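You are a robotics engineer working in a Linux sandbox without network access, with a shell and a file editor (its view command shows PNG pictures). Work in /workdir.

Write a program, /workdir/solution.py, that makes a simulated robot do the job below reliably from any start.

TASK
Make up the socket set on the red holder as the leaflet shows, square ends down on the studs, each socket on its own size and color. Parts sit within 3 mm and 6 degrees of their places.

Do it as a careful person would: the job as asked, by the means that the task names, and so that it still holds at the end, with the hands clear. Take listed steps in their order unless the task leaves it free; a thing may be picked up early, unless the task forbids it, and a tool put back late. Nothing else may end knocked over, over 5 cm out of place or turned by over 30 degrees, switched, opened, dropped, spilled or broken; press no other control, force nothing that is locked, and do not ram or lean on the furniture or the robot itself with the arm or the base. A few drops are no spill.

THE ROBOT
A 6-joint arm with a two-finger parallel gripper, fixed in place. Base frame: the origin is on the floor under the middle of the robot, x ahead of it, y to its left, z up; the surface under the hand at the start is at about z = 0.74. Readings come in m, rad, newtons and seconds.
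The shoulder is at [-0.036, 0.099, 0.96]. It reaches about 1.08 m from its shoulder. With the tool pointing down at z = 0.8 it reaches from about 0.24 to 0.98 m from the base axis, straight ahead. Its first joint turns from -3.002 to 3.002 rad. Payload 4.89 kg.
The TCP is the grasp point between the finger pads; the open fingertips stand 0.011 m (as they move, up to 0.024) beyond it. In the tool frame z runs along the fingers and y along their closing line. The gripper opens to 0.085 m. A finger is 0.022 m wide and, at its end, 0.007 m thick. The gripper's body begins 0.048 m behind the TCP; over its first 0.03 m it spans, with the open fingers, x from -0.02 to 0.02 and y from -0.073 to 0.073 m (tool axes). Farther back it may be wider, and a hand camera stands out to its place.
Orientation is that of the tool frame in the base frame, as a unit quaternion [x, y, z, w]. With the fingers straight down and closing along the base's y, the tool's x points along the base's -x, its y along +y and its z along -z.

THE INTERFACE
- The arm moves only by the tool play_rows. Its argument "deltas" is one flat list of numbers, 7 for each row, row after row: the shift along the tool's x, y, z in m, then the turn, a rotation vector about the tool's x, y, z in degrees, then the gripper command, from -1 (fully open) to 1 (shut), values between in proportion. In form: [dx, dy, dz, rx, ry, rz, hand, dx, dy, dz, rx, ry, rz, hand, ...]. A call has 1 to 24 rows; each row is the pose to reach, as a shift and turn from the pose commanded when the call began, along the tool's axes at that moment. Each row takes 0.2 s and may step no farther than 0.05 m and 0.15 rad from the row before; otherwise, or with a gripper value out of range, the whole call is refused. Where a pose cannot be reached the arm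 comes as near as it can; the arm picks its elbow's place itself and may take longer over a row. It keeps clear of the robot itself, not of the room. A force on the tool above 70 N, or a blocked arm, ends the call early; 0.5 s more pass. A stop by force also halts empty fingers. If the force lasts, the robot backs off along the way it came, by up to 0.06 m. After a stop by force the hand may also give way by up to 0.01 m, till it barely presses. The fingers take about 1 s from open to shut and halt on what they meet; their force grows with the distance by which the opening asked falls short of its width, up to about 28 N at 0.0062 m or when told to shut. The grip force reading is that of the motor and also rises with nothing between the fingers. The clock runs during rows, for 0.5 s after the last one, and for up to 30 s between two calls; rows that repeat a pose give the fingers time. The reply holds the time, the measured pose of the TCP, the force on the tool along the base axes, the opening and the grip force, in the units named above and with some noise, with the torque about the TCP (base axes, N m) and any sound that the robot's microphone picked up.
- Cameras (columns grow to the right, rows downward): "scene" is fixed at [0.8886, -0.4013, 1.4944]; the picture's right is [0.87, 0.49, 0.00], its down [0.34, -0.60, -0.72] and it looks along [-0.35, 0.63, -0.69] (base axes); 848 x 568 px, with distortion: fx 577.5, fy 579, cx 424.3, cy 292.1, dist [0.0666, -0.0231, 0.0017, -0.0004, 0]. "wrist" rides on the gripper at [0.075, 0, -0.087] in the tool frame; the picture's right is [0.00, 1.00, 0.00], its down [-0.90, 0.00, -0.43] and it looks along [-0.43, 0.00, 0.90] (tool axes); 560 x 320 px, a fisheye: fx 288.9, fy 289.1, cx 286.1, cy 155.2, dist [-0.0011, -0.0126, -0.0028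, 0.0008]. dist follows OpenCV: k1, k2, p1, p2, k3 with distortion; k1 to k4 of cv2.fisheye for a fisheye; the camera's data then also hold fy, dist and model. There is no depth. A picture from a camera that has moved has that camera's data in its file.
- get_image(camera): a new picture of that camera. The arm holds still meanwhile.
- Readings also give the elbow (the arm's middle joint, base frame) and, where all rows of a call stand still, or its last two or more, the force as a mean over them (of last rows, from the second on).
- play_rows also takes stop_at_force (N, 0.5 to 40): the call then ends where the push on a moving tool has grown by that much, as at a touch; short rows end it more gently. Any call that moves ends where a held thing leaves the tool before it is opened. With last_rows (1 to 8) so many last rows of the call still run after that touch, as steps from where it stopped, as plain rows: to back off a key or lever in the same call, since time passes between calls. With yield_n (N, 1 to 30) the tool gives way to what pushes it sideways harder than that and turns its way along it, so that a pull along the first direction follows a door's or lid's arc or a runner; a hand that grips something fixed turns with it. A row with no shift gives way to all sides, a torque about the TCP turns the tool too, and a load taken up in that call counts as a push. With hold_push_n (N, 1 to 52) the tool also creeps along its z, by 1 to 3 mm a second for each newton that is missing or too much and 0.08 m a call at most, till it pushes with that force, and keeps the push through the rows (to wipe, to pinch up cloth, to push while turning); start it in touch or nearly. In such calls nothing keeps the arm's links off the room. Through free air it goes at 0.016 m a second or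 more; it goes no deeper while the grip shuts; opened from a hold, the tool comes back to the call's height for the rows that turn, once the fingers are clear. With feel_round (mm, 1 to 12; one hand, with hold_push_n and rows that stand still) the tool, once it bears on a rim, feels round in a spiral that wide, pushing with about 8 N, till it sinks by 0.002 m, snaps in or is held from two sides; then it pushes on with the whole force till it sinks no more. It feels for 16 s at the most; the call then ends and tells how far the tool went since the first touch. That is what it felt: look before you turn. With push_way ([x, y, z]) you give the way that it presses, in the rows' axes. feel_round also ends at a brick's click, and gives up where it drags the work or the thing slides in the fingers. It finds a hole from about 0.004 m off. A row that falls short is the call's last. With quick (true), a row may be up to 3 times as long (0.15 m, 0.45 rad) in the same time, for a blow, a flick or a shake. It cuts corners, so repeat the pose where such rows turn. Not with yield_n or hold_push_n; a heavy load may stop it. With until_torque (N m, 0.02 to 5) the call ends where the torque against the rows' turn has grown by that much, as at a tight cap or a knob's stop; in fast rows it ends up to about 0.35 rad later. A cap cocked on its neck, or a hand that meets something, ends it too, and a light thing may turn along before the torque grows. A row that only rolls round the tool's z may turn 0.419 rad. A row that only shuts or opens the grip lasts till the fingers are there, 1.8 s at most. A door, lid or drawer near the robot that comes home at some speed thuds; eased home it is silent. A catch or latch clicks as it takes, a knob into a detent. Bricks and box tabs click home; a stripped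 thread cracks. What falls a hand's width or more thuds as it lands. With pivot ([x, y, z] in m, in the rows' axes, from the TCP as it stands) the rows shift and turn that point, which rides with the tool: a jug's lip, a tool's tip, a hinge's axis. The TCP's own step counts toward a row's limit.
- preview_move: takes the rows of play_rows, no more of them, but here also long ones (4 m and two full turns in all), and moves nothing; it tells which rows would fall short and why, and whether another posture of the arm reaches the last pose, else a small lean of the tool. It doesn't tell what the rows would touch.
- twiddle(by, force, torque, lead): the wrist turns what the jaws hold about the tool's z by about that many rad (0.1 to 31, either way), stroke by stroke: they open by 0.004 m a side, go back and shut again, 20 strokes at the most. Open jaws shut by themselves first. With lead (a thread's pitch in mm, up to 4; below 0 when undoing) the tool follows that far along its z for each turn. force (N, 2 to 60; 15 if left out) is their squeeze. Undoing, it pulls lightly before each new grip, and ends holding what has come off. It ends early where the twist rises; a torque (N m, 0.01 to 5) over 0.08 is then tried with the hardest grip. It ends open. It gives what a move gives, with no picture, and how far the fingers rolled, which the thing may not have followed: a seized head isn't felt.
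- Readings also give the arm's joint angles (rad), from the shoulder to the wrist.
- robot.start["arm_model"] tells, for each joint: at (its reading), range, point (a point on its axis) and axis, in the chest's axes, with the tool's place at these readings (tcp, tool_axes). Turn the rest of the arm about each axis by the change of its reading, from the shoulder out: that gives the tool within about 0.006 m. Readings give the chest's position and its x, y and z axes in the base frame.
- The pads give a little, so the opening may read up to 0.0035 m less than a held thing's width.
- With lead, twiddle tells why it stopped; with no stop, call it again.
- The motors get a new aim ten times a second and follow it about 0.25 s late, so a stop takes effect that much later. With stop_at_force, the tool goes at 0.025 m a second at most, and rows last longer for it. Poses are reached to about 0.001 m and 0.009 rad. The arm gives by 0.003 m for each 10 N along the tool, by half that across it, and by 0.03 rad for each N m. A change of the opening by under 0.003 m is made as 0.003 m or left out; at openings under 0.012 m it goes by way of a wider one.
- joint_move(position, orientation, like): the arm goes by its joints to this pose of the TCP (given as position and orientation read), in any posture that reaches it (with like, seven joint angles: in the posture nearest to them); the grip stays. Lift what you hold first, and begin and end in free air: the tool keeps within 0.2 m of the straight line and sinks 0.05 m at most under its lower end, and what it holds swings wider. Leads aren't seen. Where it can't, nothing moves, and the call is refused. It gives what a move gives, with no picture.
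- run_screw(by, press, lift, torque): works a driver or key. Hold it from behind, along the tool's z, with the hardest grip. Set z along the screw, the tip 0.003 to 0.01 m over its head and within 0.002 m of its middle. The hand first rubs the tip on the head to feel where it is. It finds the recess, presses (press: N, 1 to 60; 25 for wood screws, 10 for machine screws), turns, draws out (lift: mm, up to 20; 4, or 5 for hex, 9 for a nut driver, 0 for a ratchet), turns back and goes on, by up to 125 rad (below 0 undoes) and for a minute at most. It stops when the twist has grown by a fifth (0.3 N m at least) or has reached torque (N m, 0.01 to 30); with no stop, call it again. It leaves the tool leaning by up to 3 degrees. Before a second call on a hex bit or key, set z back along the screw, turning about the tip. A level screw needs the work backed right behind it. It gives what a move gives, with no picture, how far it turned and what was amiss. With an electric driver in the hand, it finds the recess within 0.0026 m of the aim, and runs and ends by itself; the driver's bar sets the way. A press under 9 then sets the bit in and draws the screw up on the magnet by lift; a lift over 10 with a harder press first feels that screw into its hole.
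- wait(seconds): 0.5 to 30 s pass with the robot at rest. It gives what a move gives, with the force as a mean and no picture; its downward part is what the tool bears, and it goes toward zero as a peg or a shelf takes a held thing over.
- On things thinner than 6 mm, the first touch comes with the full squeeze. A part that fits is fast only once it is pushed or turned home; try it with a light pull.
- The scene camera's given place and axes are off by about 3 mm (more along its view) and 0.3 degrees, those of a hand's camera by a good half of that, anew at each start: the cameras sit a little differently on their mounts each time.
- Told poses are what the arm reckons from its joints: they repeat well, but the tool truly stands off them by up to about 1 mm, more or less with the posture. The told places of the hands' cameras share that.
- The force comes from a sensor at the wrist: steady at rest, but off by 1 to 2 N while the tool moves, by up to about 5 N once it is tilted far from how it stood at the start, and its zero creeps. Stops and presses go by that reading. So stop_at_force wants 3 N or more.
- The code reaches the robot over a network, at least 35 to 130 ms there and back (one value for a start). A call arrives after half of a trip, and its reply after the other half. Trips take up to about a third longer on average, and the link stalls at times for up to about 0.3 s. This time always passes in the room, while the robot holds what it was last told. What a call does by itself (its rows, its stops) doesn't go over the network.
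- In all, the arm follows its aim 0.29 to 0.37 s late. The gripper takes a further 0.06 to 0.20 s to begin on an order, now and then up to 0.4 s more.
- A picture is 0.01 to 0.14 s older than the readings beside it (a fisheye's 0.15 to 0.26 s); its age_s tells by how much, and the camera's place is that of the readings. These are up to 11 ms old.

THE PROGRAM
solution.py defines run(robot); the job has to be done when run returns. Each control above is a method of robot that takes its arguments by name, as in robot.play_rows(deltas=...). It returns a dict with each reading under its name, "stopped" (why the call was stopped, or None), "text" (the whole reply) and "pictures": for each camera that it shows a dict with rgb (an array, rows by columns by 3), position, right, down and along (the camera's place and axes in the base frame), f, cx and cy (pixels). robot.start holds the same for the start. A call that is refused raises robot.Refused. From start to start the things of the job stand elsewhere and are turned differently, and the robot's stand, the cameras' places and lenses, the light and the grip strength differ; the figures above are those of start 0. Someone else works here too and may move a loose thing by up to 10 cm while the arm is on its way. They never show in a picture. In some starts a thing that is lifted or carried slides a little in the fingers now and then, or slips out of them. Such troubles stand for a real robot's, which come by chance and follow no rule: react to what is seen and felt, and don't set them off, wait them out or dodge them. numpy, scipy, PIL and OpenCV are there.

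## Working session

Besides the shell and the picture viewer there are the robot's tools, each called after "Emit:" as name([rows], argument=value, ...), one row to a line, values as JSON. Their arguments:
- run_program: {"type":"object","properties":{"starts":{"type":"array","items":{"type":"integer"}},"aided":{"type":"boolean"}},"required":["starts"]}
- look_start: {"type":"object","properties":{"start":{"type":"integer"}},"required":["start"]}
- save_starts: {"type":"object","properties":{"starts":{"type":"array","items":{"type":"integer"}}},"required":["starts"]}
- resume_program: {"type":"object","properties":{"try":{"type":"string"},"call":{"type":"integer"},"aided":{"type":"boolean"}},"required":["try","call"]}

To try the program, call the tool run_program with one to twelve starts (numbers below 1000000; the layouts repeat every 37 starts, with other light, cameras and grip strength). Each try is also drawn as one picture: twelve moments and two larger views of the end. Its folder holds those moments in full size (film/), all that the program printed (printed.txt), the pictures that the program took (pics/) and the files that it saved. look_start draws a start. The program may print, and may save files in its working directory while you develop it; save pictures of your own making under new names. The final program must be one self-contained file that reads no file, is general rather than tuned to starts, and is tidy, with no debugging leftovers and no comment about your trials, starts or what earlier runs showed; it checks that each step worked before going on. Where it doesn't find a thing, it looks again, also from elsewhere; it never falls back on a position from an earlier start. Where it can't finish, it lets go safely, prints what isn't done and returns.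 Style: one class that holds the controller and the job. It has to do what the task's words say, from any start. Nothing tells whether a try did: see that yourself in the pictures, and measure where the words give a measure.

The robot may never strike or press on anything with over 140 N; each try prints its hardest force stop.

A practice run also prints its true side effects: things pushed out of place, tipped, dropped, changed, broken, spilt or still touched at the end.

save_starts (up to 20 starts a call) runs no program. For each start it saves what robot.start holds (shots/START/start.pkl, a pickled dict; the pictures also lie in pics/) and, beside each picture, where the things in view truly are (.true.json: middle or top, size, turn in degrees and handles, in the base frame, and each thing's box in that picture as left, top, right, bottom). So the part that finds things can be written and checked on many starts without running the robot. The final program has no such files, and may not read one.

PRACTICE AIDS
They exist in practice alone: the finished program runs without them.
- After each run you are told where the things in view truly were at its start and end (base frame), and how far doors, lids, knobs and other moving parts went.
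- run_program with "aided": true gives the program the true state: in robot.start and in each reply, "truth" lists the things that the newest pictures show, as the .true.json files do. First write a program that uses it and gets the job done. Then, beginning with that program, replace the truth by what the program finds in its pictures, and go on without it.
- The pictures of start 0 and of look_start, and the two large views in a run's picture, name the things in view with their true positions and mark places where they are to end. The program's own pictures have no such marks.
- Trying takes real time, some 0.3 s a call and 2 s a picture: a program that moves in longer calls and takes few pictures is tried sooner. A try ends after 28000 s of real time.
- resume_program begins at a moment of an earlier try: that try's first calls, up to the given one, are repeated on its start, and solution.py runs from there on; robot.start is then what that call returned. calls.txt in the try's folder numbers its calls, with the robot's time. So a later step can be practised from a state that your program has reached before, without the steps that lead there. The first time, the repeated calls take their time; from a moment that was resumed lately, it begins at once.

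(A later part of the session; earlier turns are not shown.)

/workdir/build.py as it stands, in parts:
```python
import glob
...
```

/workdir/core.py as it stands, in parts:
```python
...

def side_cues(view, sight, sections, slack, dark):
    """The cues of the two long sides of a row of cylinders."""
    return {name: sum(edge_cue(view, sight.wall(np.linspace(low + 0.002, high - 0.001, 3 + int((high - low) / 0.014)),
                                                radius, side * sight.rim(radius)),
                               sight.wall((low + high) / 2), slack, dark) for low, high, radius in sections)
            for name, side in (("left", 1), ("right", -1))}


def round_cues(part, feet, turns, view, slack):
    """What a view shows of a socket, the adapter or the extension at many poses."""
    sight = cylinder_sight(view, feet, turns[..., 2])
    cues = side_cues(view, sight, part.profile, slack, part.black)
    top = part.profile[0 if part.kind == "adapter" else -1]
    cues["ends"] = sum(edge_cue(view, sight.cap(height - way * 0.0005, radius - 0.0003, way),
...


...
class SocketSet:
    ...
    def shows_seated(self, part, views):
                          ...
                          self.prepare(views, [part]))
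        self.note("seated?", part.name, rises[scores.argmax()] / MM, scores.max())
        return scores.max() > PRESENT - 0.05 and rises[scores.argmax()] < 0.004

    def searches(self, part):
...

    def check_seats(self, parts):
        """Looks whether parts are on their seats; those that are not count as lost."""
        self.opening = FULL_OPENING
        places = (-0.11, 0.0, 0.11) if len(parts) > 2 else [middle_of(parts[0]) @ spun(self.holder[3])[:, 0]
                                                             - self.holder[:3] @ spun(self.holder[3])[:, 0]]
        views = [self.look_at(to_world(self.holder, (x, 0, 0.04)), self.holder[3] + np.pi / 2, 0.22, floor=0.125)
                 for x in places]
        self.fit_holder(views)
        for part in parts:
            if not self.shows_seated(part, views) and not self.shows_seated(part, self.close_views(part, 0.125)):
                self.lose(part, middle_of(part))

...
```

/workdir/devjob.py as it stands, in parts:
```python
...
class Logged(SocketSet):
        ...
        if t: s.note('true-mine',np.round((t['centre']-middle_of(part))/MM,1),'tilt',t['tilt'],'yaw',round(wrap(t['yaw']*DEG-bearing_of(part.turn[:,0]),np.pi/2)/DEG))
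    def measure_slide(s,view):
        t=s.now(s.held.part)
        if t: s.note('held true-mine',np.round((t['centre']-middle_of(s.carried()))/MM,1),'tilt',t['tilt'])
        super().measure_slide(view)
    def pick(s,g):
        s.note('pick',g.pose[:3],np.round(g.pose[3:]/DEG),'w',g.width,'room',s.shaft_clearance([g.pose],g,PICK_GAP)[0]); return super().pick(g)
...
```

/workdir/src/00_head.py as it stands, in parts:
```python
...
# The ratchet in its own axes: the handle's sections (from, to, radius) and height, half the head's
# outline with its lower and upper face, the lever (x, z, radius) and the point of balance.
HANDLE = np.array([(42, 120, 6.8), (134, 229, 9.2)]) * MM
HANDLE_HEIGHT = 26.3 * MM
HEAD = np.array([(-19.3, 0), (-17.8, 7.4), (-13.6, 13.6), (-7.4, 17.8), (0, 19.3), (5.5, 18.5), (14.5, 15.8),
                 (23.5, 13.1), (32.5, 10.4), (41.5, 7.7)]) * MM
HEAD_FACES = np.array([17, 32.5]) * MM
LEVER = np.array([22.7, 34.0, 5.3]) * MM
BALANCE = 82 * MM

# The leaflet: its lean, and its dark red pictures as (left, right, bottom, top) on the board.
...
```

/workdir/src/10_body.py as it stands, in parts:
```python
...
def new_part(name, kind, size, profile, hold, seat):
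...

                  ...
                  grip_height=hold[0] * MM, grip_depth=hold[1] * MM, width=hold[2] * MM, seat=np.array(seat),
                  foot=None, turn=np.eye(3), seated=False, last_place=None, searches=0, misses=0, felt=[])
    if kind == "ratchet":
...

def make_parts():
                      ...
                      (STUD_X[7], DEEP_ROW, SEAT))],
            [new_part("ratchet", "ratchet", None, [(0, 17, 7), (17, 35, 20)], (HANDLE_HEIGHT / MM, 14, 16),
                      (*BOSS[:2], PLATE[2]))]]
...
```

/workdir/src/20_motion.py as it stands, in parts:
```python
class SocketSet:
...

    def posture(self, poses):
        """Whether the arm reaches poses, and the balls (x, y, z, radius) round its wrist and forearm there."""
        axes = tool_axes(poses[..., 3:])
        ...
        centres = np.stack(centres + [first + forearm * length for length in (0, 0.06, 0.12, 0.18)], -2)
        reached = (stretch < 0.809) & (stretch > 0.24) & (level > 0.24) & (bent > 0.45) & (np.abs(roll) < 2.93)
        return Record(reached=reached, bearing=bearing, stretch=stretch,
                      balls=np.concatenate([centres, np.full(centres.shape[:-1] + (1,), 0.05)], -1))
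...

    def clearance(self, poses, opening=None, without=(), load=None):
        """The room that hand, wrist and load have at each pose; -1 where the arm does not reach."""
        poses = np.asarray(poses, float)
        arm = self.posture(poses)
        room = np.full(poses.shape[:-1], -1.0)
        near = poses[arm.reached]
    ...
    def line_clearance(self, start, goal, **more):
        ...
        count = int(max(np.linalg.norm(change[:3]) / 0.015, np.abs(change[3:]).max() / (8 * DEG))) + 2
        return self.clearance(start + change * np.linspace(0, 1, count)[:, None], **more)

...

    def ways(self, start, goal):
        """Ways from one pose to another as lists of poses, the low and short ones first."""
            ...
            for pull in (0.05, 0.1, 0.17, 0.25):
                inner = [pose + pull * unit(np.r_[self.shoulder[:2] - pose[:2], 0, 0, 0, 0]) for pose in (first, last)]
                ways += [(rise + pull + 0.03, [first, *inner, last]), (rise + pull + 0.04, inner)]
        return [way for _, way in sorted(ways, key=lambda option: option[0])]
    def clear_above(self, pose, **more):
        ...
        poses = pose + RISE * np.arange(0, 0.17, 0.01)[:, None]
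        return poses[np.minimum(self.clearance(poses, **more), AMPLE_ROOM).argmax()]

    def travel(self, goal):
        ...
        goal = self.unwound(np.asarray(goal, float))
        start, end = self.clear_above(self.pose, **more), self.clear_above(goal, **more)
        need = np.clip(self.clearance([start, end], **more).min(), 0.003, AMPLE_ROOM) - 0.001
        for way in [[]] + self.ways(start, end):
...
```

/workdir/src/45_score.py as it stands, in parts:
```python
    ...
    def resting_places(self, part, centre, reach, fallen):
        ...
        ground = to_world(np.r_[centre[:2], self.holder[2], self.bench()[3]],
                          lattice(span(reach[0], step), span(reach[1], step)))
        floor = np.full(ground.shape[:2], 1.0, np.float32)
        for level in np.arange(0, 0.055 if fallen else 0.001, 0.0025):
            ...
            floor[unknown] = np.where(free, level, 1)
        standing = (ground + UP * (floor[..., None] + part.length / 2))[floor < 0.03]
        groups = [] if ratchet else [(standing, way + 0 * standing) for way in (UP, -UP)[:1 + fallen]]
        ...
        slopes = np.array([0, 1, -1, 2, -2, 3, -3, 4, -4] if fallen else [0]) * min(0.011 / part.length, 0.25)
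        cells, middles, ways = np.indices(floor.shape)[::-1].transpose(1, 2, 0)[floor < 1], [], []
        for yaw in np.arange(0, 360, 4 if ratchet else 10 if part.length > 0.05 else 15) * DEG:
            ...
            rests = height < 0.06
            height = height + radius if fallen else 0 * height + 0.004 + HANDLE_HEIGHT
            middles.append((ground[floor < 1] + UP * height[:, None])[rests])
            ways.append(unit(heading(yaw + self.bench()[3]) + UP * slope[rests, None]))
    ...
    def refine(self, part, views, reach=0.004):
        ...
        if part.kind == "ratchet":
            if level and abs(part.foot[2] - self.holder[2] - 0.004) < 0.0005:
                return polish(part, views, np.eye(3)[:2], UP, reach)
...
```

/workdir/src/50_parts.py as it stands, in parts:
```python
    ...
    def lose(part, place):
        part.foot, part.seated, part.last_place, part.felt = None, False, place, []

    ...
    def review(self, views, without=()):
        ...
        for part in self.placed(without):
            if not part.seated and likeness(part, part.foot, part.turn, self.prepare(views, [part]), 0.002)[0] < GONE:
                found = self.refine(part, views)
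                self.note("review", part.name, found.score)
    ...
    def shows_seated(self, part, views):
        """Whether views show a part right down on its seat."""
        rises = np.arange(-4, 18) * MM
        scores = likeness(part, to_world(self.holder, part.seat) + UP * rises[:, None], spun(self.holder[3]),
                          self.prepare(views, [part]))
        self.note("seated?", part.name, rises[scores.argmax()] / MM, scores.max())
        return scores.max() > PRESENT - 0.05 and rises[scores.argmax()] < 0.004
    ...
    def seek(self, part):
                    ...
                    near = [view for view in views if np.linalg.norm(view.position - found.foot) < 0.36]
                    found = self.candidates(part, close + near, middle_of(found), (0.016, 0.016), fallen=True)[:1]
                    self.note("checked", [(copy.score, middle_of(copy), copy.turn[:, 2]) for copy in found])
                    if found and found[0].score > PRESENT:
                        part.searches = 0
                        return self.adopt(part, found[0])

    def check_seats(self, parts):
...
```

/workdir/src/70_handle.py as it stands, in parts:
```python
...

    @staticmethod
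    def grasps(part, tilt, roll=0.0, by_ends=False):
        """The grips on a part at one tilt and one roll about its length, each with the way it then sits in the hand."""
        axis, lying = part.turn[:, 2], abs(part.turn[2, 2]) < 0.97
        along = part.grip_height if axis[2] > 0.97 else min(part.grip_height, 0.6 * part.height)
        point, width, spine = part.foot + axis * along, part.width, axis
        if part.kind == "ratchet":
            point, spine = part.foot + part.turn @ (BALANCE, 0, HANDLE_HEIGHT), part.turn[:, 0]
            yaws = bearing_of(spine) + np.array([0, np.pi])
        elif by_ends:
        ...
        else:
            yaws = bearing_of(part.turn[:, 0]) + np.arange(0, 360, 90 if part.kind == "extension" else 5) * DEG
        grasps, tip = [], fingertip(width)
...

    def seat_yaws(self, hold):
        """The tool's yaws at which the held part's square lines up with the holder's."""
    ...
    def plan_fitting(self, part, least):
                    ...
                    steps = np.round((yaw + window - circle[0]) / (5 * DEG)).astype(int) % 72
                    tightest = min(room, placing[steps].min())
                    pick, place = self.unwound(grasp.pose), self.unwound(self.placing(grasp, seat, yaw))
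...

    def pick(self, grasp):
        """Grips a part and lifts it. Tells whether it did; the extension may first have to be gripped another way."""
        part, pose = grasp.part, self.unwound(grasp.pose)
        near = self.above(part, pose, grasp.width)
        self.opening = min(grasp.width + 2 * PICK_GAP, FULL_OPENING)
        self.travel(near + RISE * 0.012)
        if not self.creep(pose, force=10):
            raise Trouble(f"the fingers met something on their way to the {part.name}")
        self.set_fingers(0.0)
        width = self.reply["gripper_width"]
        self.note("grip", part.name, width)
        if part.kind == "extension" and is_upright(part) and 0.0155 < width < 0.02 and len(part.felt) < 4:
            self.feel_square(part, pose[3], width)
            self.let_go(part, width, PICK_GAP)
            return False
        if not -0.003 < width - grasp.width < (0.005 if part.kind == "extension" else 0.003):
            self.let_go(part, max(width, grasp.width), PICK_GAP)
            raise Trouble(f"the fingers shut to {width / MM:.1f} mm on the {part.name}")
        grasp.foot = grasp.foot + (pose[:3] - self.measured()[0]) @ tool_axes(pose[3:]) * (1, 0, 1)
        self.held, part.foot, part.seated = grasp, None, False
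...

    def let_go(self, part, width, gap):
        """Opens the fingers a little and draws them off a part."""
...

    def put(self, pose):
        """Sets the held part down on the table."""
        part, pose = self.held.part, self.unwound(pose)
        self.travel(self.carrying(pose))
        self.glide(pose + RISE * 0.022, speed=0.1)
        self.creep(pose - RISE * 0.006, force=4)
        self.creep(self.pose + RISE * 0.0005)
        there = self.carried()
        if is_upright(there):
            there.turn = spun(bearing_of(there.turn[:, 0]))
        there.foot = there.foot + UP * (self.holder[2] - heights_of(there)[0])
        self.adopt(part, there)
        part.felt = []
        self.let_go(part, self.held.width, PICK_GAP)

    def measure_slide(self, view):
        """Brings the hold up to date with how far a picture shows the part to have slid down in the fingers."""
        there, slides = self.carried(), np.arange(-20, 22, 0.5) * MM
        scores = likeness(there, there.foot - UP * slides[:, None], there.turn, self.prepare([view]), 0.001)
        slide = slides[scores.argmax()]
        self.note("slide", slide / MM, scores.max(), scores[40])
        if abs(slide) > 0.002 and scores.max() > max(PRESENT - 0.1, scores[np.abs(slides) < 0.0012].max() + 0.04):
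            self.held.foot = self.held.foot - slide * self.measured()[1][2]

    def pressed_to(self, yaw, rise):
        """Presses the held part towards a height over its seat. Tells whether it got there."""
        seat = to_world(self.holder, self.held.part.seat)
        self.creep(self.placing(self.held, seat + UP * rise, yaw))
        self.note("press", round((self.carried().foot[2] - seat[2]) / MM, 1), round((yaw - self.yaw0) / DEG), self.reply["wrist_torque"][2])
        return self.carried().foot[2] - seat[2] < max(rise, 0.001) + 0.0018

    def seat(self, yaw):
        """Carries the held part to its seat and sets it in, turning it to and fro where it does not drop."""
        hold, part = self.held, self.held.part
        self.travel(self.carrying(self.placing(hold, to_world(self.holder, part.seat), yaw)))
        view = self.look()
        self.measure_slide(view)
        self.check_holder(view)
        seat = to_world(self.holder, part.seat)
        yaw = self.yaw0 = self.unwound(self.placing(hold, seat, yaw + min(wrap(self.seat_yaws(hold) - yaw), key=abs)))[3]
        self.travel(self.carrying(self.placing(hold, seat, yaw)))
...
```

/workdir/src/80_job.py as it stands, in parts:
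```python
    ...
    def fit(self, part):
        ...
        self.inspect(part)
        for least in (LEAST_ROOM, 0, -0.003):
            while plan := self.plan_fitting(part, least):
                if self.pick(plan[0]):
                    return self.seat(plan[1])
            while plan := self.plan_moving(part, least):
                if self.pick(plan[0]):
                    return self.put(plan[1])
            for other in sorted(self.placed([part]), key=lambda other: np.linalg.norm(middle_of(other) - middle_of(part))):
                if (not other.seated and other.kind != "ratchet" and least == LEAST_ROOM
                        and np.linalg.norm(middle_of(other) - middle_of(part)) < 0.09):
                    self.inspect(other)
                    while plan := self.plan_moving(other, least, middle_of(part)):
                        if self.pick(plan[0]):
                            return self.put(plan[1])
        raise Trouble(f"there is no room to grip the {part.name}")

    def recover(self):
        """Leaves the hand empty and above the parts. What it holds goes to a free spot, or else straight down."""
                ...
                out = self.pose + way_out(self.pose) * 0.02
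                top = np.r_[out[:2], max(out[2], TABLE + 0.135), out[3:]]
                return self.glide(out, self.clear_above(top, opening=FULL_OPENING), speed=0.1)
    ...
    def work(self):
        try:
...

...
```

```bash
cd /workdir; cp -r src src_old2; python - <<'E'
import re
def sub(f,a,b,n=1):
    s=open(f).read(); assert s.count(a)>=1,(f,a); assert n==0 or s.count(a)==n,(f,a,s.count(a)); open(f,'w').write(s.replace(a,b))
H='src/00_head.py'
sub(H,'''HANDLE = np.array([(42, 120, 6.8), (134, 229, 9.2)]) * MM
HANDLE_HEIGHT = 26.3 * MM
HEAD = np.array([(-19.3, 0), (-17.8, 7.4), (-13.6, 13.6), (-7.4, 17.8), (0, 19.3), (5.5, 18.5), (14.5, 15.8),
                 (23.5, 13.1), (32.5, 10.4), (41.5, 7.7)]) * MM
HEAD_FACES = np.array([17, 32.5]) * MM
LEVER = np.array([22.7, 34.0, 5.3]) * MM
BALANCE = 82 * MM
''','''HANDLE = np.array([(42, 120, 6.1), (134, 226, 9.2)]) * MM
HANDLE_HEIGHT = 24.6 * MM
HEAD = np.array([(-20.3, 0), (-18.8, 7.8), (-14.4, 14.4), (-7.8, 18.8), (0, 20.3), (5.6, 19.5), (14.6, 16.6),
                 (23.5, 13.7), (32.5, 10.8), (41.5, 7.9)]) * MM
HEAD_FACES = np.array([15.5, 31.75]) * MM
LEVER = np.array([22.5, 35.3, 5.6]) * MM
BALANCE = 82 * MM
ON_REST = 5.4 * MM
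''')
sub(H,"with its lower and upper face, the lever (x, z, radius) and the point of balance.","with its lower and upper face, the lever (x, z, radius), the point of balance, and the\n# height of its foot while it lies on its rest.")
B='src/10_body.py'
sub(B,"[(0, 17, 7), (17, 35, 20)]","[(0, 15.5, 7), (15.5, 34, 20.3)]")
sub(B,"(HANDLE_HEIGHT / MM, 14, 16)","(HANDLE_HEIGHT / MM, 14, 16)")
sub(B,"misses=0, felt=[])","misses=0, set_down=False)")
S='src/45_score.py'
sub(S,'''                          lattice(span(reach[0], step), span(reach[1], step)))
        floor''','''                          lattice(span(reach[0] + part.length / 2, step), span(reach[1] + part.length / 2, step)))
        inner = (np.abs((ground - centre[:3]) @ spun(self.bench()[3]))[..., :2] <= reach).all(-1)
        floor''')
sub(S,"/ 2))[floor < 0.03]","/ 2))[inner & (floor < 0.03)]")
sub(S,"        cells, middles, ways = np.indices(floor.shape)[::-1].transpose(1, 2, 0)[floor < 1], [], []","        inner &= floor < 1\n        cells, middles, ways = np.indices(floor.shape)[::-1].transpose(1, 2, 0)[inner], [], []")
sub(S,"(ground[floor < 1] + UP","(ground[inner] + UP")
sub(S,"0 * height + 0.004 + HANDLE_HEIGHT","0 * height + ON_REST + HANDLE_HEIGHT")
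sub(S,"self.holder[2] - 0.004) < 0.0005","self.holder[2] - ON_REST) < 0.0005")
P='src/50_parts.py'
sub(P,"part.foot, part.seated, part.last_place, part.felt = None, False, place, []","part.foot, part.seated, part.set_down, part.last_place = None, False, False, place")
sub(P,'''        rises = np.arange(-4, 18) * MM
        scores = likeness(part, to_world(self.holder, part.seat) + UP * rises[:, None], spun(self.holder[3]),
                          self.prepare(views, [part]))
''','''        seat, rises = to_world(self.holder, part.seat), np.arange(-4, 18) * MM
        for view in self.prepare(views, [part]) if part.size is None and part.kind != "ratchet" else ():
            black_disc = rod_corners((seat - UP * 0.001, UP, 0.0005, DISC_RADII[-1] + 0.0015))
            cv2.fillConvexPoly(view.depth, cv2.convexHull(np.round(project(view, black_disc)).astype(np.int32)), 0)
        scores = likeness(part, seat + UP * rises[:, None], spun(self.holder[3]), views)
''')
sub(P,'''        for view in self.prepare(views, [part]) if part.size is None and part.kind != "ratchet" else ():''','''        self.prepare(views, [part])
        for view in views if part.kind == "adapter" else ():''')
sub(P,'''                    found = self.candidates(part, close + near, middle_of(found), (0.016, 0.016), fallen=True)[:1]
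                    self.note("checked", [(copy.score, middle_of(copy), copy.turn[:, 2]) for copy in found])
                    if found and found[0].score > PRESENT:
                        part.searches = 0
                        return self.adopt(part, found[0])
''','''                    rivals = self.candidates(part, close + near, middle_of(found), (0.016, 0.016), fallen=True)
                    found = max(rivals + [self.refine(found, close + near)], key=lambda copy: copy.score)
                    self.note("checked", found.score, middle_of(found), found.turn[:, 2])
                    if found.score > PRESENT:
                        part.searches = 0
                        return self.adopt(part, found)
''')
M='src/20_motion.py'
sub(M,'''    def posture(self, poses):
        """Whether the arm reaches poses, and the balls (x, y, z, radius) round its wrist and forearm there."""''','''    def posture(self, poses, spare=1.0):
        """Whether the arm reaches poses with some room to spare, and the balls round its wrist and forearm there."""''')
sub(M,'''        reached = (stretch < 0.809) & (stretch > 0.24) & (level > 0.24) & (bent > 0.45) & (np.abs(roll) < 2.93)
''','''        reached = ((stretch < 0.814 - 0.009 * spare) & (np.minimum(stretch, level) > 0.23 + 0.02 * spare)
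                   & (bent > 0.4 + 0.1 * spare) & (np.abs(roll) < 3.0 - 0.13 * spare))
''')
sub(M,'''    def clearance(self, poses, opening=None, without=(), load=None):''','''    def clearance(self, poses, opening=None, without=(), load=None, spare=1.0):''')
sub(M,"        arm = self.posture(poses)\n","        arm = self.posture(poses, spare)\n")
sub(M,"np.linspace(0, 1, count)[:, None], **more)","np.linspace(0, 1, count)[:, None], spare=0, **more)")
sub(M,'''                inner = [pose + pull * unit(np.r_[self.shoulder[:2] - pose[:2], 0, 0, 0, 0]) for pose in (first, last)]
''','''                inner = [pose + pull * self.inward(pose) for pose in (first, last)]
''')
sub(M,'''    def ways(self, start, goal):''','''    def inward(self, pose):
        """The change of pose that draws the tool towards the shoulder, for each metre."""
        return unit(np.r_[self.shoulder[:2] - pose[:2], 0, 0, 0, 0])

    def drawn_in(self, pose):
        """A pose drawn towards the shoulder just so far that the arm reaches it."""
        poses = pose + self.inward(pose) * np.arange(0, 0.2, 0.004)[:, None]
        return poses[self.posture(poses, spare=0.2).reached.argmax()]

    def ways(self, start, goal):''')
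sub(M,"return poses[np.minimum(self.clearance(poses, **more), AMPLE_ROOM).argmax()]","return poses[np.minimum(self.clearance(poses, spare=0.2, **more), AMPLE_ROOM).argmax()]")
sub(M,"start, end = self.clear_above(self.pose, **more), self.clear_above(goal, **more)","start, end = self.clear_above(self.drawn_in(self.pose), **more), self.clear_above(goal, **more)")
sub(M,"self.clearance([start, end], **more).min()","self.clearance([start, end], spare=0, **more).min()")
G='src/70_handle.py'
sub(G,'np.arange(0, 360, 90 if part.kind == "extension" else 5) * DEG','np.arange(0, 360, 5) * DEG')
s=open(G).read()
a=s.index('    @staticmethod\n    def twists'); b=s.index('    def seat_yaws')
s=s[:a]+'''    @staticmethod
    def twists(part):
        """The turns about a seat at which a part's square may drop in: the likely ones, and all in their order."""
        likely = {"ratchet": [0], "deep": [0, 5, -5, -10, 10],
                  "short": [0, 4, -4, -29, -34, -25, 29, 34, 25]}.get(part.kind, [])
        sweep = [] if part.kind == "ratchet" else [*range(0, 46, 5), *range(-5, -46, -5)]
        return np.array(likely or sweep) * DEG, np.array(likely + sweep) * DEG

'''+s[b:]
s=s.replace("tightest = min(room, placing[steps].min())","tightest = min(room, placing[steps].min() + 0.001)")
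a=s.index('    def pick(self'); b=s.index('    def let_go')
s=s[:a]+'''    def pick(self, grasp):
        """Grips a part and lifts it."""
        part, pose = grasp.part, self.unwound(grasp.pose)
        near = self.above(part, pose, grasp.width)
        self.opening = min(grasp.width + 2 * PICK_GAP, FULL_OPENING)
        self.travel(near + RISE * 0.012)
        if not self.creep(pose, force=10):
            raise Trouble(f"the fingers met something on their way to the {part.name}")
        self.set_fingers(0.0)
        width = self.reply["gripper_width"]
        self.note("grip", part.name, width)
        if not -0.003 < width - grasp.width < (0.005 if part.kind == "extension" else 0.003):
            self.let_go(part, max(width, grasp.width), PICK_GAP)
            raise Trouble(f"the fingers shut to {width / MM:.1f} mm on the {part.name}")
        grasp.foot = grasp.foot + (pose[:3] - self.measured()[0]) @ tool_axes(pose[3:]) * (1, 0, 1)
        self.held, part.foot, part.seated = grasp, None, False
        self.glide(self.pose + RISE * 0.012, self.carrying(self.pose), speed=0.1)

'''+s[b:]
a=s.index('    def put(self')
s=s[:a]+'''    def put(self, pose):
        """Lowers the held part till the table takes it, and lets go."""
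        part, pose = self.held.part, self.unwound(pose)
        self.travel(self.carrying(pose))
        self.creep(pose - RISE * 0.008, force=4)
        self.creep(self.pose + RISE * 0.0005)
        there = self.carried()
        if is_upright(there):
            there.turn = spun(bearing_of(there.turn[:, 0]))
        there.foot = there.foot + UP * (self.holder[2] - heights_of(there)[0])
        self.adopt(part, there)
        part.set_down = is_upright(part) and part.kind != "ratchet"
        self.let_go(part, self.held.width, PICK_GAP)

    def press(self, yaw, offset):
        """Presses the held part towards a point off its seat, and gives the height over the seat at which it stays."""
        seat = self.held.part.seat
        self.creep(self.placing(self.held, to_world(self.holder, seat + offset), yaw))
        height = self.carried().foot[2] - self.holder[2] - seat[2]
        self.note("press", round(height / MM, 1), np.round(offset / MM, 1), round((yaw - self.yaw0) / DEG),
                  self.reply["wrist_torque"][2], np.round(self.reply["contact_force"], 1))
        return height

    def is_caught(self, yaw, offset):
        """Whether the held part's square has caught: it then resists a twist either way, or the ratchet a shove."""
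        felt = []
        for way in (1, -1):
            if self.held.part.kind == "ratchet":
                self.press(yaw, offset + (way * 0.003, 0, 0))
                felt.append(self.reply["contact_force"] @ heading(self.holder[3]) / 10)
            else:
                self.press(yaw + way * 8 * DEG, offset)
                felt.append(self.reply["wrist_torque"][2] / 0.1)
        self.note("caught?", self.held.part.kind, felt[1] - felt[0])
        return felt[1] - felt[0] > 1

    def trials(self, yaw):
        """The yaws and the shifts off its seat at which to try the held part, as far as the hand has room."""
        hold = self.held
        if hold.part.kind == "ratchet":
            return [(yaw, heading(angle) * radius) for radius, count in ((0, 1), (0.0025, 6), (0.0048, 11))
                    for angle in np.arange(count) * 2 * np.pi / count]
        twists = self.twists(hold.part)[1]
        rooms = self.clearance(self.placing(hold, to_world(self.holder, hold.part.seat), yaw + twists),
                               hold.width, spare=0)
        return [(yaw + twist, 0 * UP) for twist in twists
                if not twist or rooms[(twists * twist >= 0) & (np.abs(twists) <= abs(twist))].min() > 0]

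    def seat(self, yaw):
        """Carries the held part to its seat, feels for where its square drops in, and pushes it home."""
        hold, part = self.held, self.held.part
        self.travel(self.carrying(self.placing(hold, to_world(self.holder, part.seat), yaw)))
        self.check_holder(self.prepare([self.look()])[0])
        seat = to_world(self.holder, part.seat)
        yaw = self.yaw0 = self.unwound(self.placing(hold, seat, yaw + min(wrap(self.seat_yaws(hold) - yaw), key=abs)))[3]
        self.travel(self.carrying(self.placing(hold, seat, yaw)))
        rise = 0.0 if part.kind == "ratchet" else 0.006
        for count, (yaw, shift) in enumerate(self.trials(yaw)):
            height = self.press(yaw, shift + UP * rise)
            stopped = height > rise + 0.002
            if (count == 0 or not stopped) and self.is_caught(yaw, shift + UP * (height + 0.004 * stopped)):
                for _ in range(3):
                    rise = height - 0.007
                    height = self.press(yaw, shift + UP * rise)
                    if height > rise + 0.0045:
                        break
                part.seated = True
                self.set_holder(self.holder)
                return self.let_go(part, hold.width, RELEASE_GAP)
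            if count == 0 or not stopped:
                rise = height - 0.0055
        raise Trouble(f"the {part.name} did not go onto its seat")
'''
open(G,'w').write(s)
J='src/80_job.py'
s=open(J).read()
a=s.index('        for least in (LEAST_ROOM, 0'); b=s.index('    def recover')
s=s[:a]+'''        for least in (LEAST_ROOM, 0, -0.003):
            if plan := self.plan_fitting(part, least):
                self.pick(plan[0])
                return self.seat(plan[1])
            plan = None if part.set_down else self.plan_moving(part, least)
            for other in sorted(self.placed([part]), key=lambda other: np.linalg.norm(middle_of(other) - middle_of(part))):
                if not (plan or least < LEAST_ROOM or other.seated or other.set_down or other.kind == "ratchet"
                        or np.linalg.norm(middle_of(other) - middle_of(part)) > 0.09):
                    self.inspect(other)
                    plan = self.plan_moving(other, least, middle_of(part))
            if plan:
                self.pick(plan[0])
                return self.put(plan[1])
        part.set_down = False
        raise Trouble(f"there is no room to grip the {part.name}")

'''+s[b:]
s=s.replace('''                top = np.r_[out[:2], max(out[2], TABLE + 0.135), out[3:]]
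''','''                top = self.drawn_in(np.r_[out[:2], max(out[2], TABLE + 0.135), out[3:]])
''')
s=s.replace('''        try:
            self.survey(self.find_bench())
            for step in self.steps + [self.parts]:
                self.make_up(step)
        except (Trouble, self.robot.Refused) as trouble:
            print(f"Stopped: {trouble}.")
        self.recover()
''','''        try:
            self.survey(self.find_bench())
            for step in self.steps + [self.parts]:
                self.make_up(step)
        except (Trouble, self.robot.Refused) as trouble:
            print(f"Stopped: {trouble}.")
        self.recover()
''')
open(J,'w').write(s)
sub('devjob.py','''    def measure_slide(s,view):
        t=s.now(s.held.part)
        if t: s.note('held true-mine',np.round((t['centre']-middle_of(s.carried()))/MM,1),'tilt',t['tilt'])
        super().measure_slide(view)
''','''    def check_holder(s,view):
        t=s.now(s.held.part)
        if t: s.note('held true-mine',np.round((t['centre']-middle_of(s.carried()))/MM,1),'tilt',t['tilt'])
        super().check_holder(view)
''')
E
python build.py; grep -n "ratchet" runs/014_start[012]/log.txt | grep -E "grip|press" ; grep -A8 "grip ratchet" runs/014_start[02]/log.txt | cut -c1-120 | head -30
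cat > t_seated.py <<'E'
from data import *
import sys
for run in sys.argv[1:]:
    r=Run(run); idx=[i for i,m in enumerate(r.meta) if m['stage']=='check']
    groups=[]
    for i in idx:
        if groups and groups[-1][-1]==i-1 and len(groups[-1])<3: groups[-1].append(i)
        else: groups.append([i])
    for g in groups:
        j=r.state(g[0]); j.note=lambda *w:print(w[1][:7],round(w[2]),round(w[3],2),end=' | '); vs=[r.view(i) for i in g]; print(run,g,end=' ')
        for p in j.parts[14:]:
            print('S' if p.seated else '-',end=''); j.shows_seated(p,vs)
        print()
E
python t_seated.py 014_start0 014_start1 014_start2
```

```text
runs/014_start0/log.txt:346:[603 p139 1453s] grip ratchet 0.016
runs/014_start2/log.txt:336:[582 p132 1377s] grip ratchet 0.0164
runs/014_start2/log.txt:348:[607 p136 1429s] grip ratchet 0.0164
runs/014_start0/log.txt:[603 p139 1453s] grip ratchet 0.016
runs/014_start0/log.txt-[606 p140 1458s] slide -1 0.5861 0.5529
runs/014_start0/log.txt-[609 p140 1464s] press 8.2 0 -0.03
runs/014_start0/log.txt-[610 p141 1464s] slide 18.5 0.5903 0.4901
runs/014_start0/log.txt-[611 p141 1466s] press 5.7 0 -0.04
runs/014_start0/log.txt-[612 p141 1468s] press -1.8 0 -0.02
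runs/014_start0/log.txt-[616 p142 1476s] seated? ratchet 0 0.7488
runs/014_start0/log.txt-[622 p145 1484s] seated? red deep socket 0 0.8298
runs/014_start0/log.txt-[622 p145 1484s] seated? orange deep socket -1 0.7756
--
runs/014_start2/log.txt:[582 p132 1377s] grip ratchet 0.0164
runs/014_start2/log.txt-[585 p133 1382s] slide -4.5 0.6864 0.6152
runs/014_start2/log.txt-[588 p133 1388s] press 7.2 0 -0.01
runs/014_start2/log.txt-[589 p133 1390s] press 4.8 0 0.02
runs/014_start2/log.txt-[590 p134 1390s] slide 0.5 0.6796 0.6775
runs/014_start2/log.txt-[591 p134 1392s] press 5 0 0.03
runs/014_start2/log.txt-[591 p134 1392s] TROUBLE the ratchet did not go onto its seat
runs/014_start2/log.txt-[593 p134 1396s] PUT [0.426 0.302 0.778] [-45. -0. 0.]
runs/014_start2/log.txt-[596 p134 1401s] STOP stopped in row 9: the force on the tool changed by as much as was asked; t
--
runs/014_start2/log.txt:[607 p136 1429s] grip ratchet 0.0164
runs/014_start2/log.txt-[610 p137 1435s] slide -2.5 0.6686 0.6567
runs/014_start2/log.txt-[613 p137 1441s] press 6.1 0 -0.05
runs/014_start2/log.txt-[614 p137 1443s] press 2.3 0 0
runs/014_start2/log.txt-[618 p138 1452s] seated? ratchet 0 0.7661
runs/014_start2/log.txt-[624 p141 1460s] seated? red deep socket 0 0.8355
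runs/014_start2/log.txt-[624 p141 1460s] seated? orange deep socket -1 0.7679
runs/014_start2/log.txt-[624 p141 1460s] seated? yellow deep socket 0 0.8033
runs/014_start2/log.txt-[624 p141 1460s] seated? green deep socket 0 0.8147
014_start0 [42, 43, 44] -adapter -4 0.16 | -extensi -4 0.5 | -ratchet 0 0.22 | 
014_start0 [102, 103, 104] -adapter -4 0.16 | -extensi -4 0.44 | -ratchet 2 0.23 | 
014_start0 [112, 113, 114] Sadapter 6 0.49 | Sextensi 11 0.71 | -ratchet -4 0.21 | 
014_start0 [141, 142, 143] Sadapter 2 0.72 | Sextensi -3 0.77 | Sratchet 0 0.88 | 
014_start0 [144] Sadapter 4 0.5 | Sextensi -3 0.65 | Sratchet 1 0.8 | 
014_start1 [35, 36, 37] -adapter -4 0.14 | -extensi -2 0.5 | -ratchet 1 0.21 | 
014_start1 [87, 88, 89] -adapter -4 0.16 | -extensi -4 0.43 | -ratchet -3 0.22 | 
014_start1 [100, 101, 102] Sadapter 6 0.49 | Sextensi 0 0.77 | -ratchet -1 0.2 | 
014_start1 [219, 220, 221] Sadapter 4 0.65 | Sextensi -4 0.78 | -ratchet -2 0.23 | 
014_start2 [35, 36, 37] -adapter -4 0.15 | -extensi -3 0.46 | -ratchet 17 0.21 | 
014_start2 [79, 80, 81] -adapter -4 0.18 | -extensi -4 0.46 | -ratchet -4 0.23 | 
014_start2 [90, 91, 92] Sadapter 6 0.48 | Sextensi 15 0.45 | -ratchet 0 0.19 | 
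014_start2 [93, 94] -adapter 5 0.59 | Sextensi -3 0.55 | -ratchet 17 0.5 | 
014_start2 [123, 124, 125] Sadapter 7 0.49 | -extensi 17 0.45 | -ratchet -1 0.2 | 
014_start2 [137, 138, 139] Sadapter 2 0.67 | -extensi 0 0.43 | Sratchet -1 0.87 | 
014_start2 [140] Sadapter 6 0.5 | -extensi 17 0.41 | Sratchet 0 0.81 | 
```

```bash
cd /workdir; cat > t_ad.py <<'E'
from t_crop import *
np.set_printoptions(precision=2,suppress=True,linewidth=200)
r=Run('014_start1'); j=r.state(100); vs=[r.view(i) for i in (100,101,102)]; p=j.parts[14]; j.note=print
j.shows_seated(p,vs)
for k,v in likeness.terms.items(): print(k,v[::2])
ims=[]
for v in vs:
    f=to_world(j.holder,p.seat); ims.append(crop(j,v,p,f,spun(0)))
for v in vs:
    print(v.position-f); v.rgb=v.tones*200*(v.depth>0)[...,None]; ims.append(crop(j,v,p,f+UP*0.006,spun(0)))
    print(sample(v.tones,project(v,f+UP*np.arange(0,0.045,0.004)[:,None])).T)
save(ims,3)
E
python t_ad.py
```

```text
seated? adapter 6.0 0.4895336991245122
left [0.21 0.17 0.12 0.2  0.37 0.48 0.53 0.62 0.63 0.6  0.53]
right [0.21 0.18 0.14 0.23 0.4  0.49 0.53 0.59 0.59 0.53 0.45]
ends [0.47 0.66 0.74 0.75 0.69 0.54 0.36 0.28 0.23 0.16 0.12]
body [0.45 0.45 0.45 0.45 0.45 0.45 0.45 0.45 0.45 0.45 0.45]
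[-0.06 -0.06  0.22]
[[0.22 0.14 0.11 0.11 0.09 0.08 0.12 0.19 0.21 0.21 0.21 0.2 ]
 [0.19 0.12 0.08 0.08 0.07 0.06 0.09 0.16 0.18 0.19 0.19 0.14]
 [0.18 0.1  0.06 0.07 0.05 0.04 0.09 0.16 0.17 0.17 0.18 0.13]]
[-0.06 -0.06  0.2 ]
[[0.22 0.18 0.12 0.12 0.09 0.07 0.08 0.22 0.22 0.21 0.21 0.27]
 [0.18 0.15 0.1  0.1  0.07 0.05 0.06 0.18 0.19 0.18 0.18 0.15]
 [0.17 0.14 0.08 0.08 0.07 0.05 0.06 0.17 0.18 0.17 0.17 0.13]]
[ 0.05 -0.07  0.2 ]
[[0.3  0.22 0.15 0.15 0.11 0.07 0.11 0.23 0.2  0.2  0.2  0.24]
 [0.26 0.19 0.12 0.13 0.09 0.06 0.09 0.21 0.18 0.17 0.17 0.16]
 [0.24 0.18 0.11 0.12 0.08 0.05 0.08 0.2  0.17 0.16 0.16 0.15]]
```

View /workdir/v/a.png

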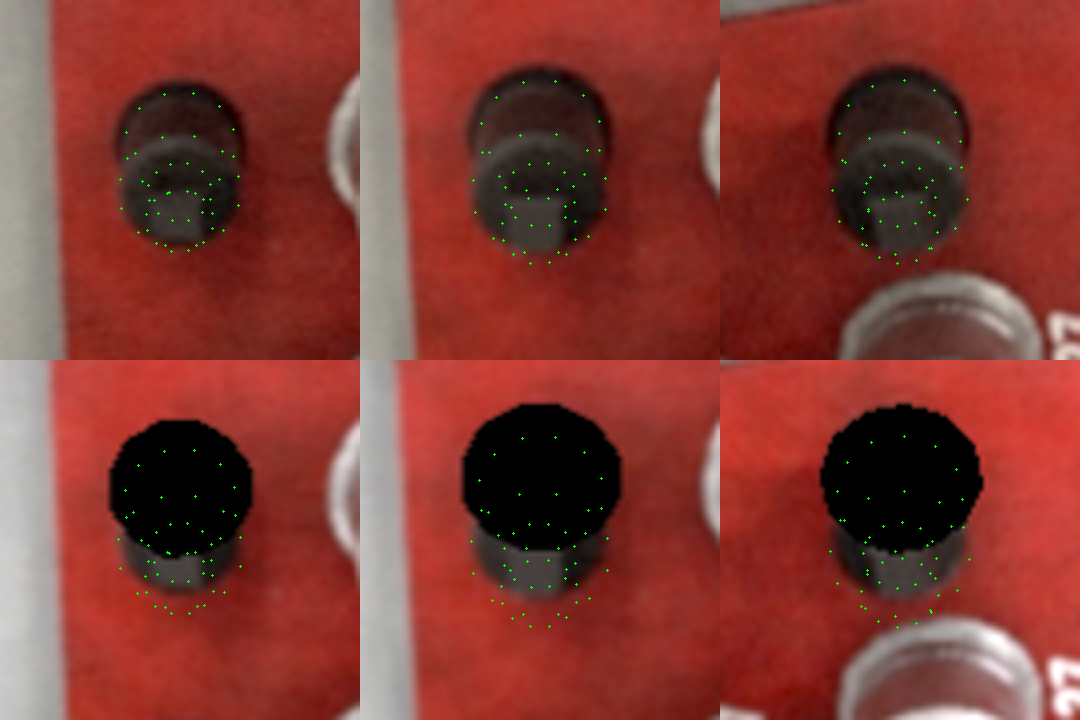

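```bash
cd /workdir; cat > ed.py <<'E'
def sub(f,a,b,n=1):
    f='/workdir/src/'+[x for x in __import__('os').listdir('/workdir/src') if x.startswith(f)][0] if f[0].isdigit() else f
    s=open(f).read(); assert s.count(a)>=1,(f,a); assert n==0 or s.count(a)==n,(f,a,s.count(a)); open(f,'w').write(s.replace(a,b))
def between(f,a,b,new):
    f='/workdir/src/'+[x for x in __import__('os').listdir('/workdir/src') if x.startswith(f)][0] if f[0].isdigit() else f
    s=open(f).read(); i=s.index(a); k=s.index(b,i) if b else len(s); open(f,'w').write(s[:i]+new+s[k:])
E
python - <<'E'
from ed import *
between('15','def side_cues','def round_cues','''def side_cues(view, sight, sections, slack, dark):
    """The cues of the two long sides of a row of cylinders, as far as a wider one is not right behind them."""
    cues = {"left": 0, "right": 0}
    for low, high, radius in sections:
        backed = np.sqrt(sections[:, 2].max() ** 2 - radius ** 2) * np.abs(np.tan(sight.steepness(low)[:, 0]))
        heights = np.linspace(low + 0.002, high - 0.001, 3 + int((high - low) / 0.014))
        for name, side in (("left", 1), ("right", -1)):
            cues[name] += edge_cue(view, sight.wall(heights, radius, side * sight.rim(radius)),
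                                   sight.wall((low + high) / 2), slack, dark) * np.maximum(1 - backed / (high - low), 0)
    return cues


''')
E
python build.py; python t_seated.py 014_start0 014_start1 014_start2 | grep Sad; sed -i 's/for view in views if part.kind == "adapter" else ():/for view in views if 0 else ():/' core.py;  python t_seated.py 014_start0 014_start1 014_start2; python build.py
```

```text
014_start0 [112, 113, 114] Sadapter 5 0.59 | Sextensi 11 0.71 | -ratchet -4 0.21 | 
014_start0 [141, 142, 143] Sadapter 2 0.72 | Sextensi -3 0.77 | Sratchet 0 0.88 | 
014_start0 [144] Sadapter 2 0.56 | Sextensi -3 0.66 | Sratchet 1 0.8 | 
014_start1 [100, 101, 102] Sadapter 4 0.61 | Sextensi 0 0.77 | -ratchet -1 0.2 | 
014_start1 [219, 220, 221] Sadapter 4 0.69 | Sextensi -4 0.78 | -ratchet -2 0.23 | 
014_start2 [90, 91, 92] Sadapter 4 0.61 | Sextensi 15 0.46 | -ratchet 0 0.19 | 
014_start2 [123, 124, 125] Sadapter 4 0.61 | -extensi 17 0.46 | -ratchet -1 0.2 | 
014_start2 [137, 138, 139] Sadapter 2 0.68 | -extensi 0 0.44 | Sratchet -1 0.87 | 
014_start2 [140] Sadapter 3 0.56 | -extensi 17 0.42 | Sratchet 0 0.81 | 
014_start0 [42, 43, 44] -adapter -4 0.48 | -extensi -4 0.51 | -ratchet 0 0.22 | 
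014_start0 [102, 103, 104] -adapter -4 0.48 | -extensi -4 0.45 | -ratchet 2 0.23 | 
014_start0 [112, 113, 114] Sadapter 4 0.57 | Sextensi 11 0.71 | -ratchet -4 0.21 | 
014_start0 [141, 142, 143] Sadapter -2 0.72 | Sextensi -3 0.77 | Sratchet 0 0.88 | 
014_start0 [144] Sadapter 3 0.51 | Sextensi -3 0.66 | Sratchet 1 0.8 | 
014_start1 [35, 36, 37] -adapter -4 0.46 | -extensi -2 0.51 | -ratchet 1 0.21 | 
014_start1 [87, 88, 89] -adapter -4 0.46 | -extensi -4 0.45 | -ratchet -3 0.22 | 
014_start1 [100, 101, 102] Sadapter 4 0.48 | Sextensi 0 0.77 | -ratchet -1 0.2 | 
014_start1 [219, 220, 221] Sadapter -3 0.66 | Sextensi -4 0.78 | -ratchet -2 0.23 | 
014_start2 [35, 36, 37] -adapter -4 0.48 | -extensi -3 0.47 | -ratchet 17 0.21 | 
014_start2 [79, 80, 81] -adapter -4 0.51 | -extensi -4 0.47 | -ratchet -4 0.23 | 
014_start2 [90, 91, 92] Sadapter 4 0.54 | Sextensi 15 0.46 | -ratchet 0 0.19 | 
014_start2 [93, 94] -adapter 5 0.55 | Sextensi -3 0.56 | -ratchet 17 0.5 | 
014_start2 [123, 124, 125] Sadapter 5 0.53 | -extensi 17 0.46 | -ratchet -1 0.2 | 
014_start2 [137, 138, 139] Sadapter -3 0.69 | -extensi 0 0.44 | Sratchet -1 0.87 | 
014_start2 [140] Sadapter -2 0.55 | -extensi 17 0.42 | Sratchet 0 0.81 | 
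```

```bash
cd /workdir; python - <<'E'
from ed import *
sub('50','''        self.note("seated?", part.name, rises[scores.argmax()] / MM, scores.max())
        return scores.max() > PRESENT - 0.05 and rises[scores.argmax()] < 0.004
''','''        self.note("seated?", part.name, rises[scores.argmax()] / MM, scores.max(), scores[rises < 0.0035].max())
        return scores[rises < 0.0035].max() > max(PRESENT - 0.07 * (part.kind == "adapter"), scores.max() - 0.05)
''')
between('50','    def check_seats',None,'''    def check_seats(self, parts):
        """Looks whether parts are on their seats; those that are not count as lost."""
        self.opening = FULL_OPENING
        along = np.array([part.seat[0] for part in parts])
        views = [self.look_at(to_world(self.holder, (x, 0, 0.04)), self.holder[3] + np.pi / 2, 0.27, 20 * DEG, floor=0.125)
                 for x in (-0.12, 0.0, 0.13) if np.abs(along - x).min() < 0.08]
        self.fit_holder(views)
        for part in parts:
            if not (self.shows_seated(part, views) or self.shows_seated(part, views + self.close_views(part, 0.125))):
                self.lose(part, middle_of(part))
''')
E
python build.py; cat t_log.py
```

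```text
import sys,re,glob
for f in sorted(sum([glob.glob(f'/workdir/runs/{a}*/log.txt') for a in sys.argv[1:]],[])):
    print(f.split('/')[-2]); line=''; name=''
    for l in list(open(f))+['[] -- end']:
        w=l.split('] ',1)[-1].split()
        if not w: continue
        if w[0]=='--':
            if line.count('(')>2 or '!' in line: print('  ',name,line[:420])
            name=''.join(x[:3] for x in w[1:3]); line=''
        elif w[0]=='press': line+=f'({w[1]},{w[2]}°,{w[3]})'
        elif w[0]=='slide': line+=f' s{w[1]}:{float(w[2]):.2f}/{float(w[3]):.2f}'+('! ' if abs(float(w[1]))>2 else ' ')
        elif w[0]=='held': z=re.findall(r'-?[\d.]+',l.split('true-mine')[1])[2]; line+=f' T{-float(z)}'
```

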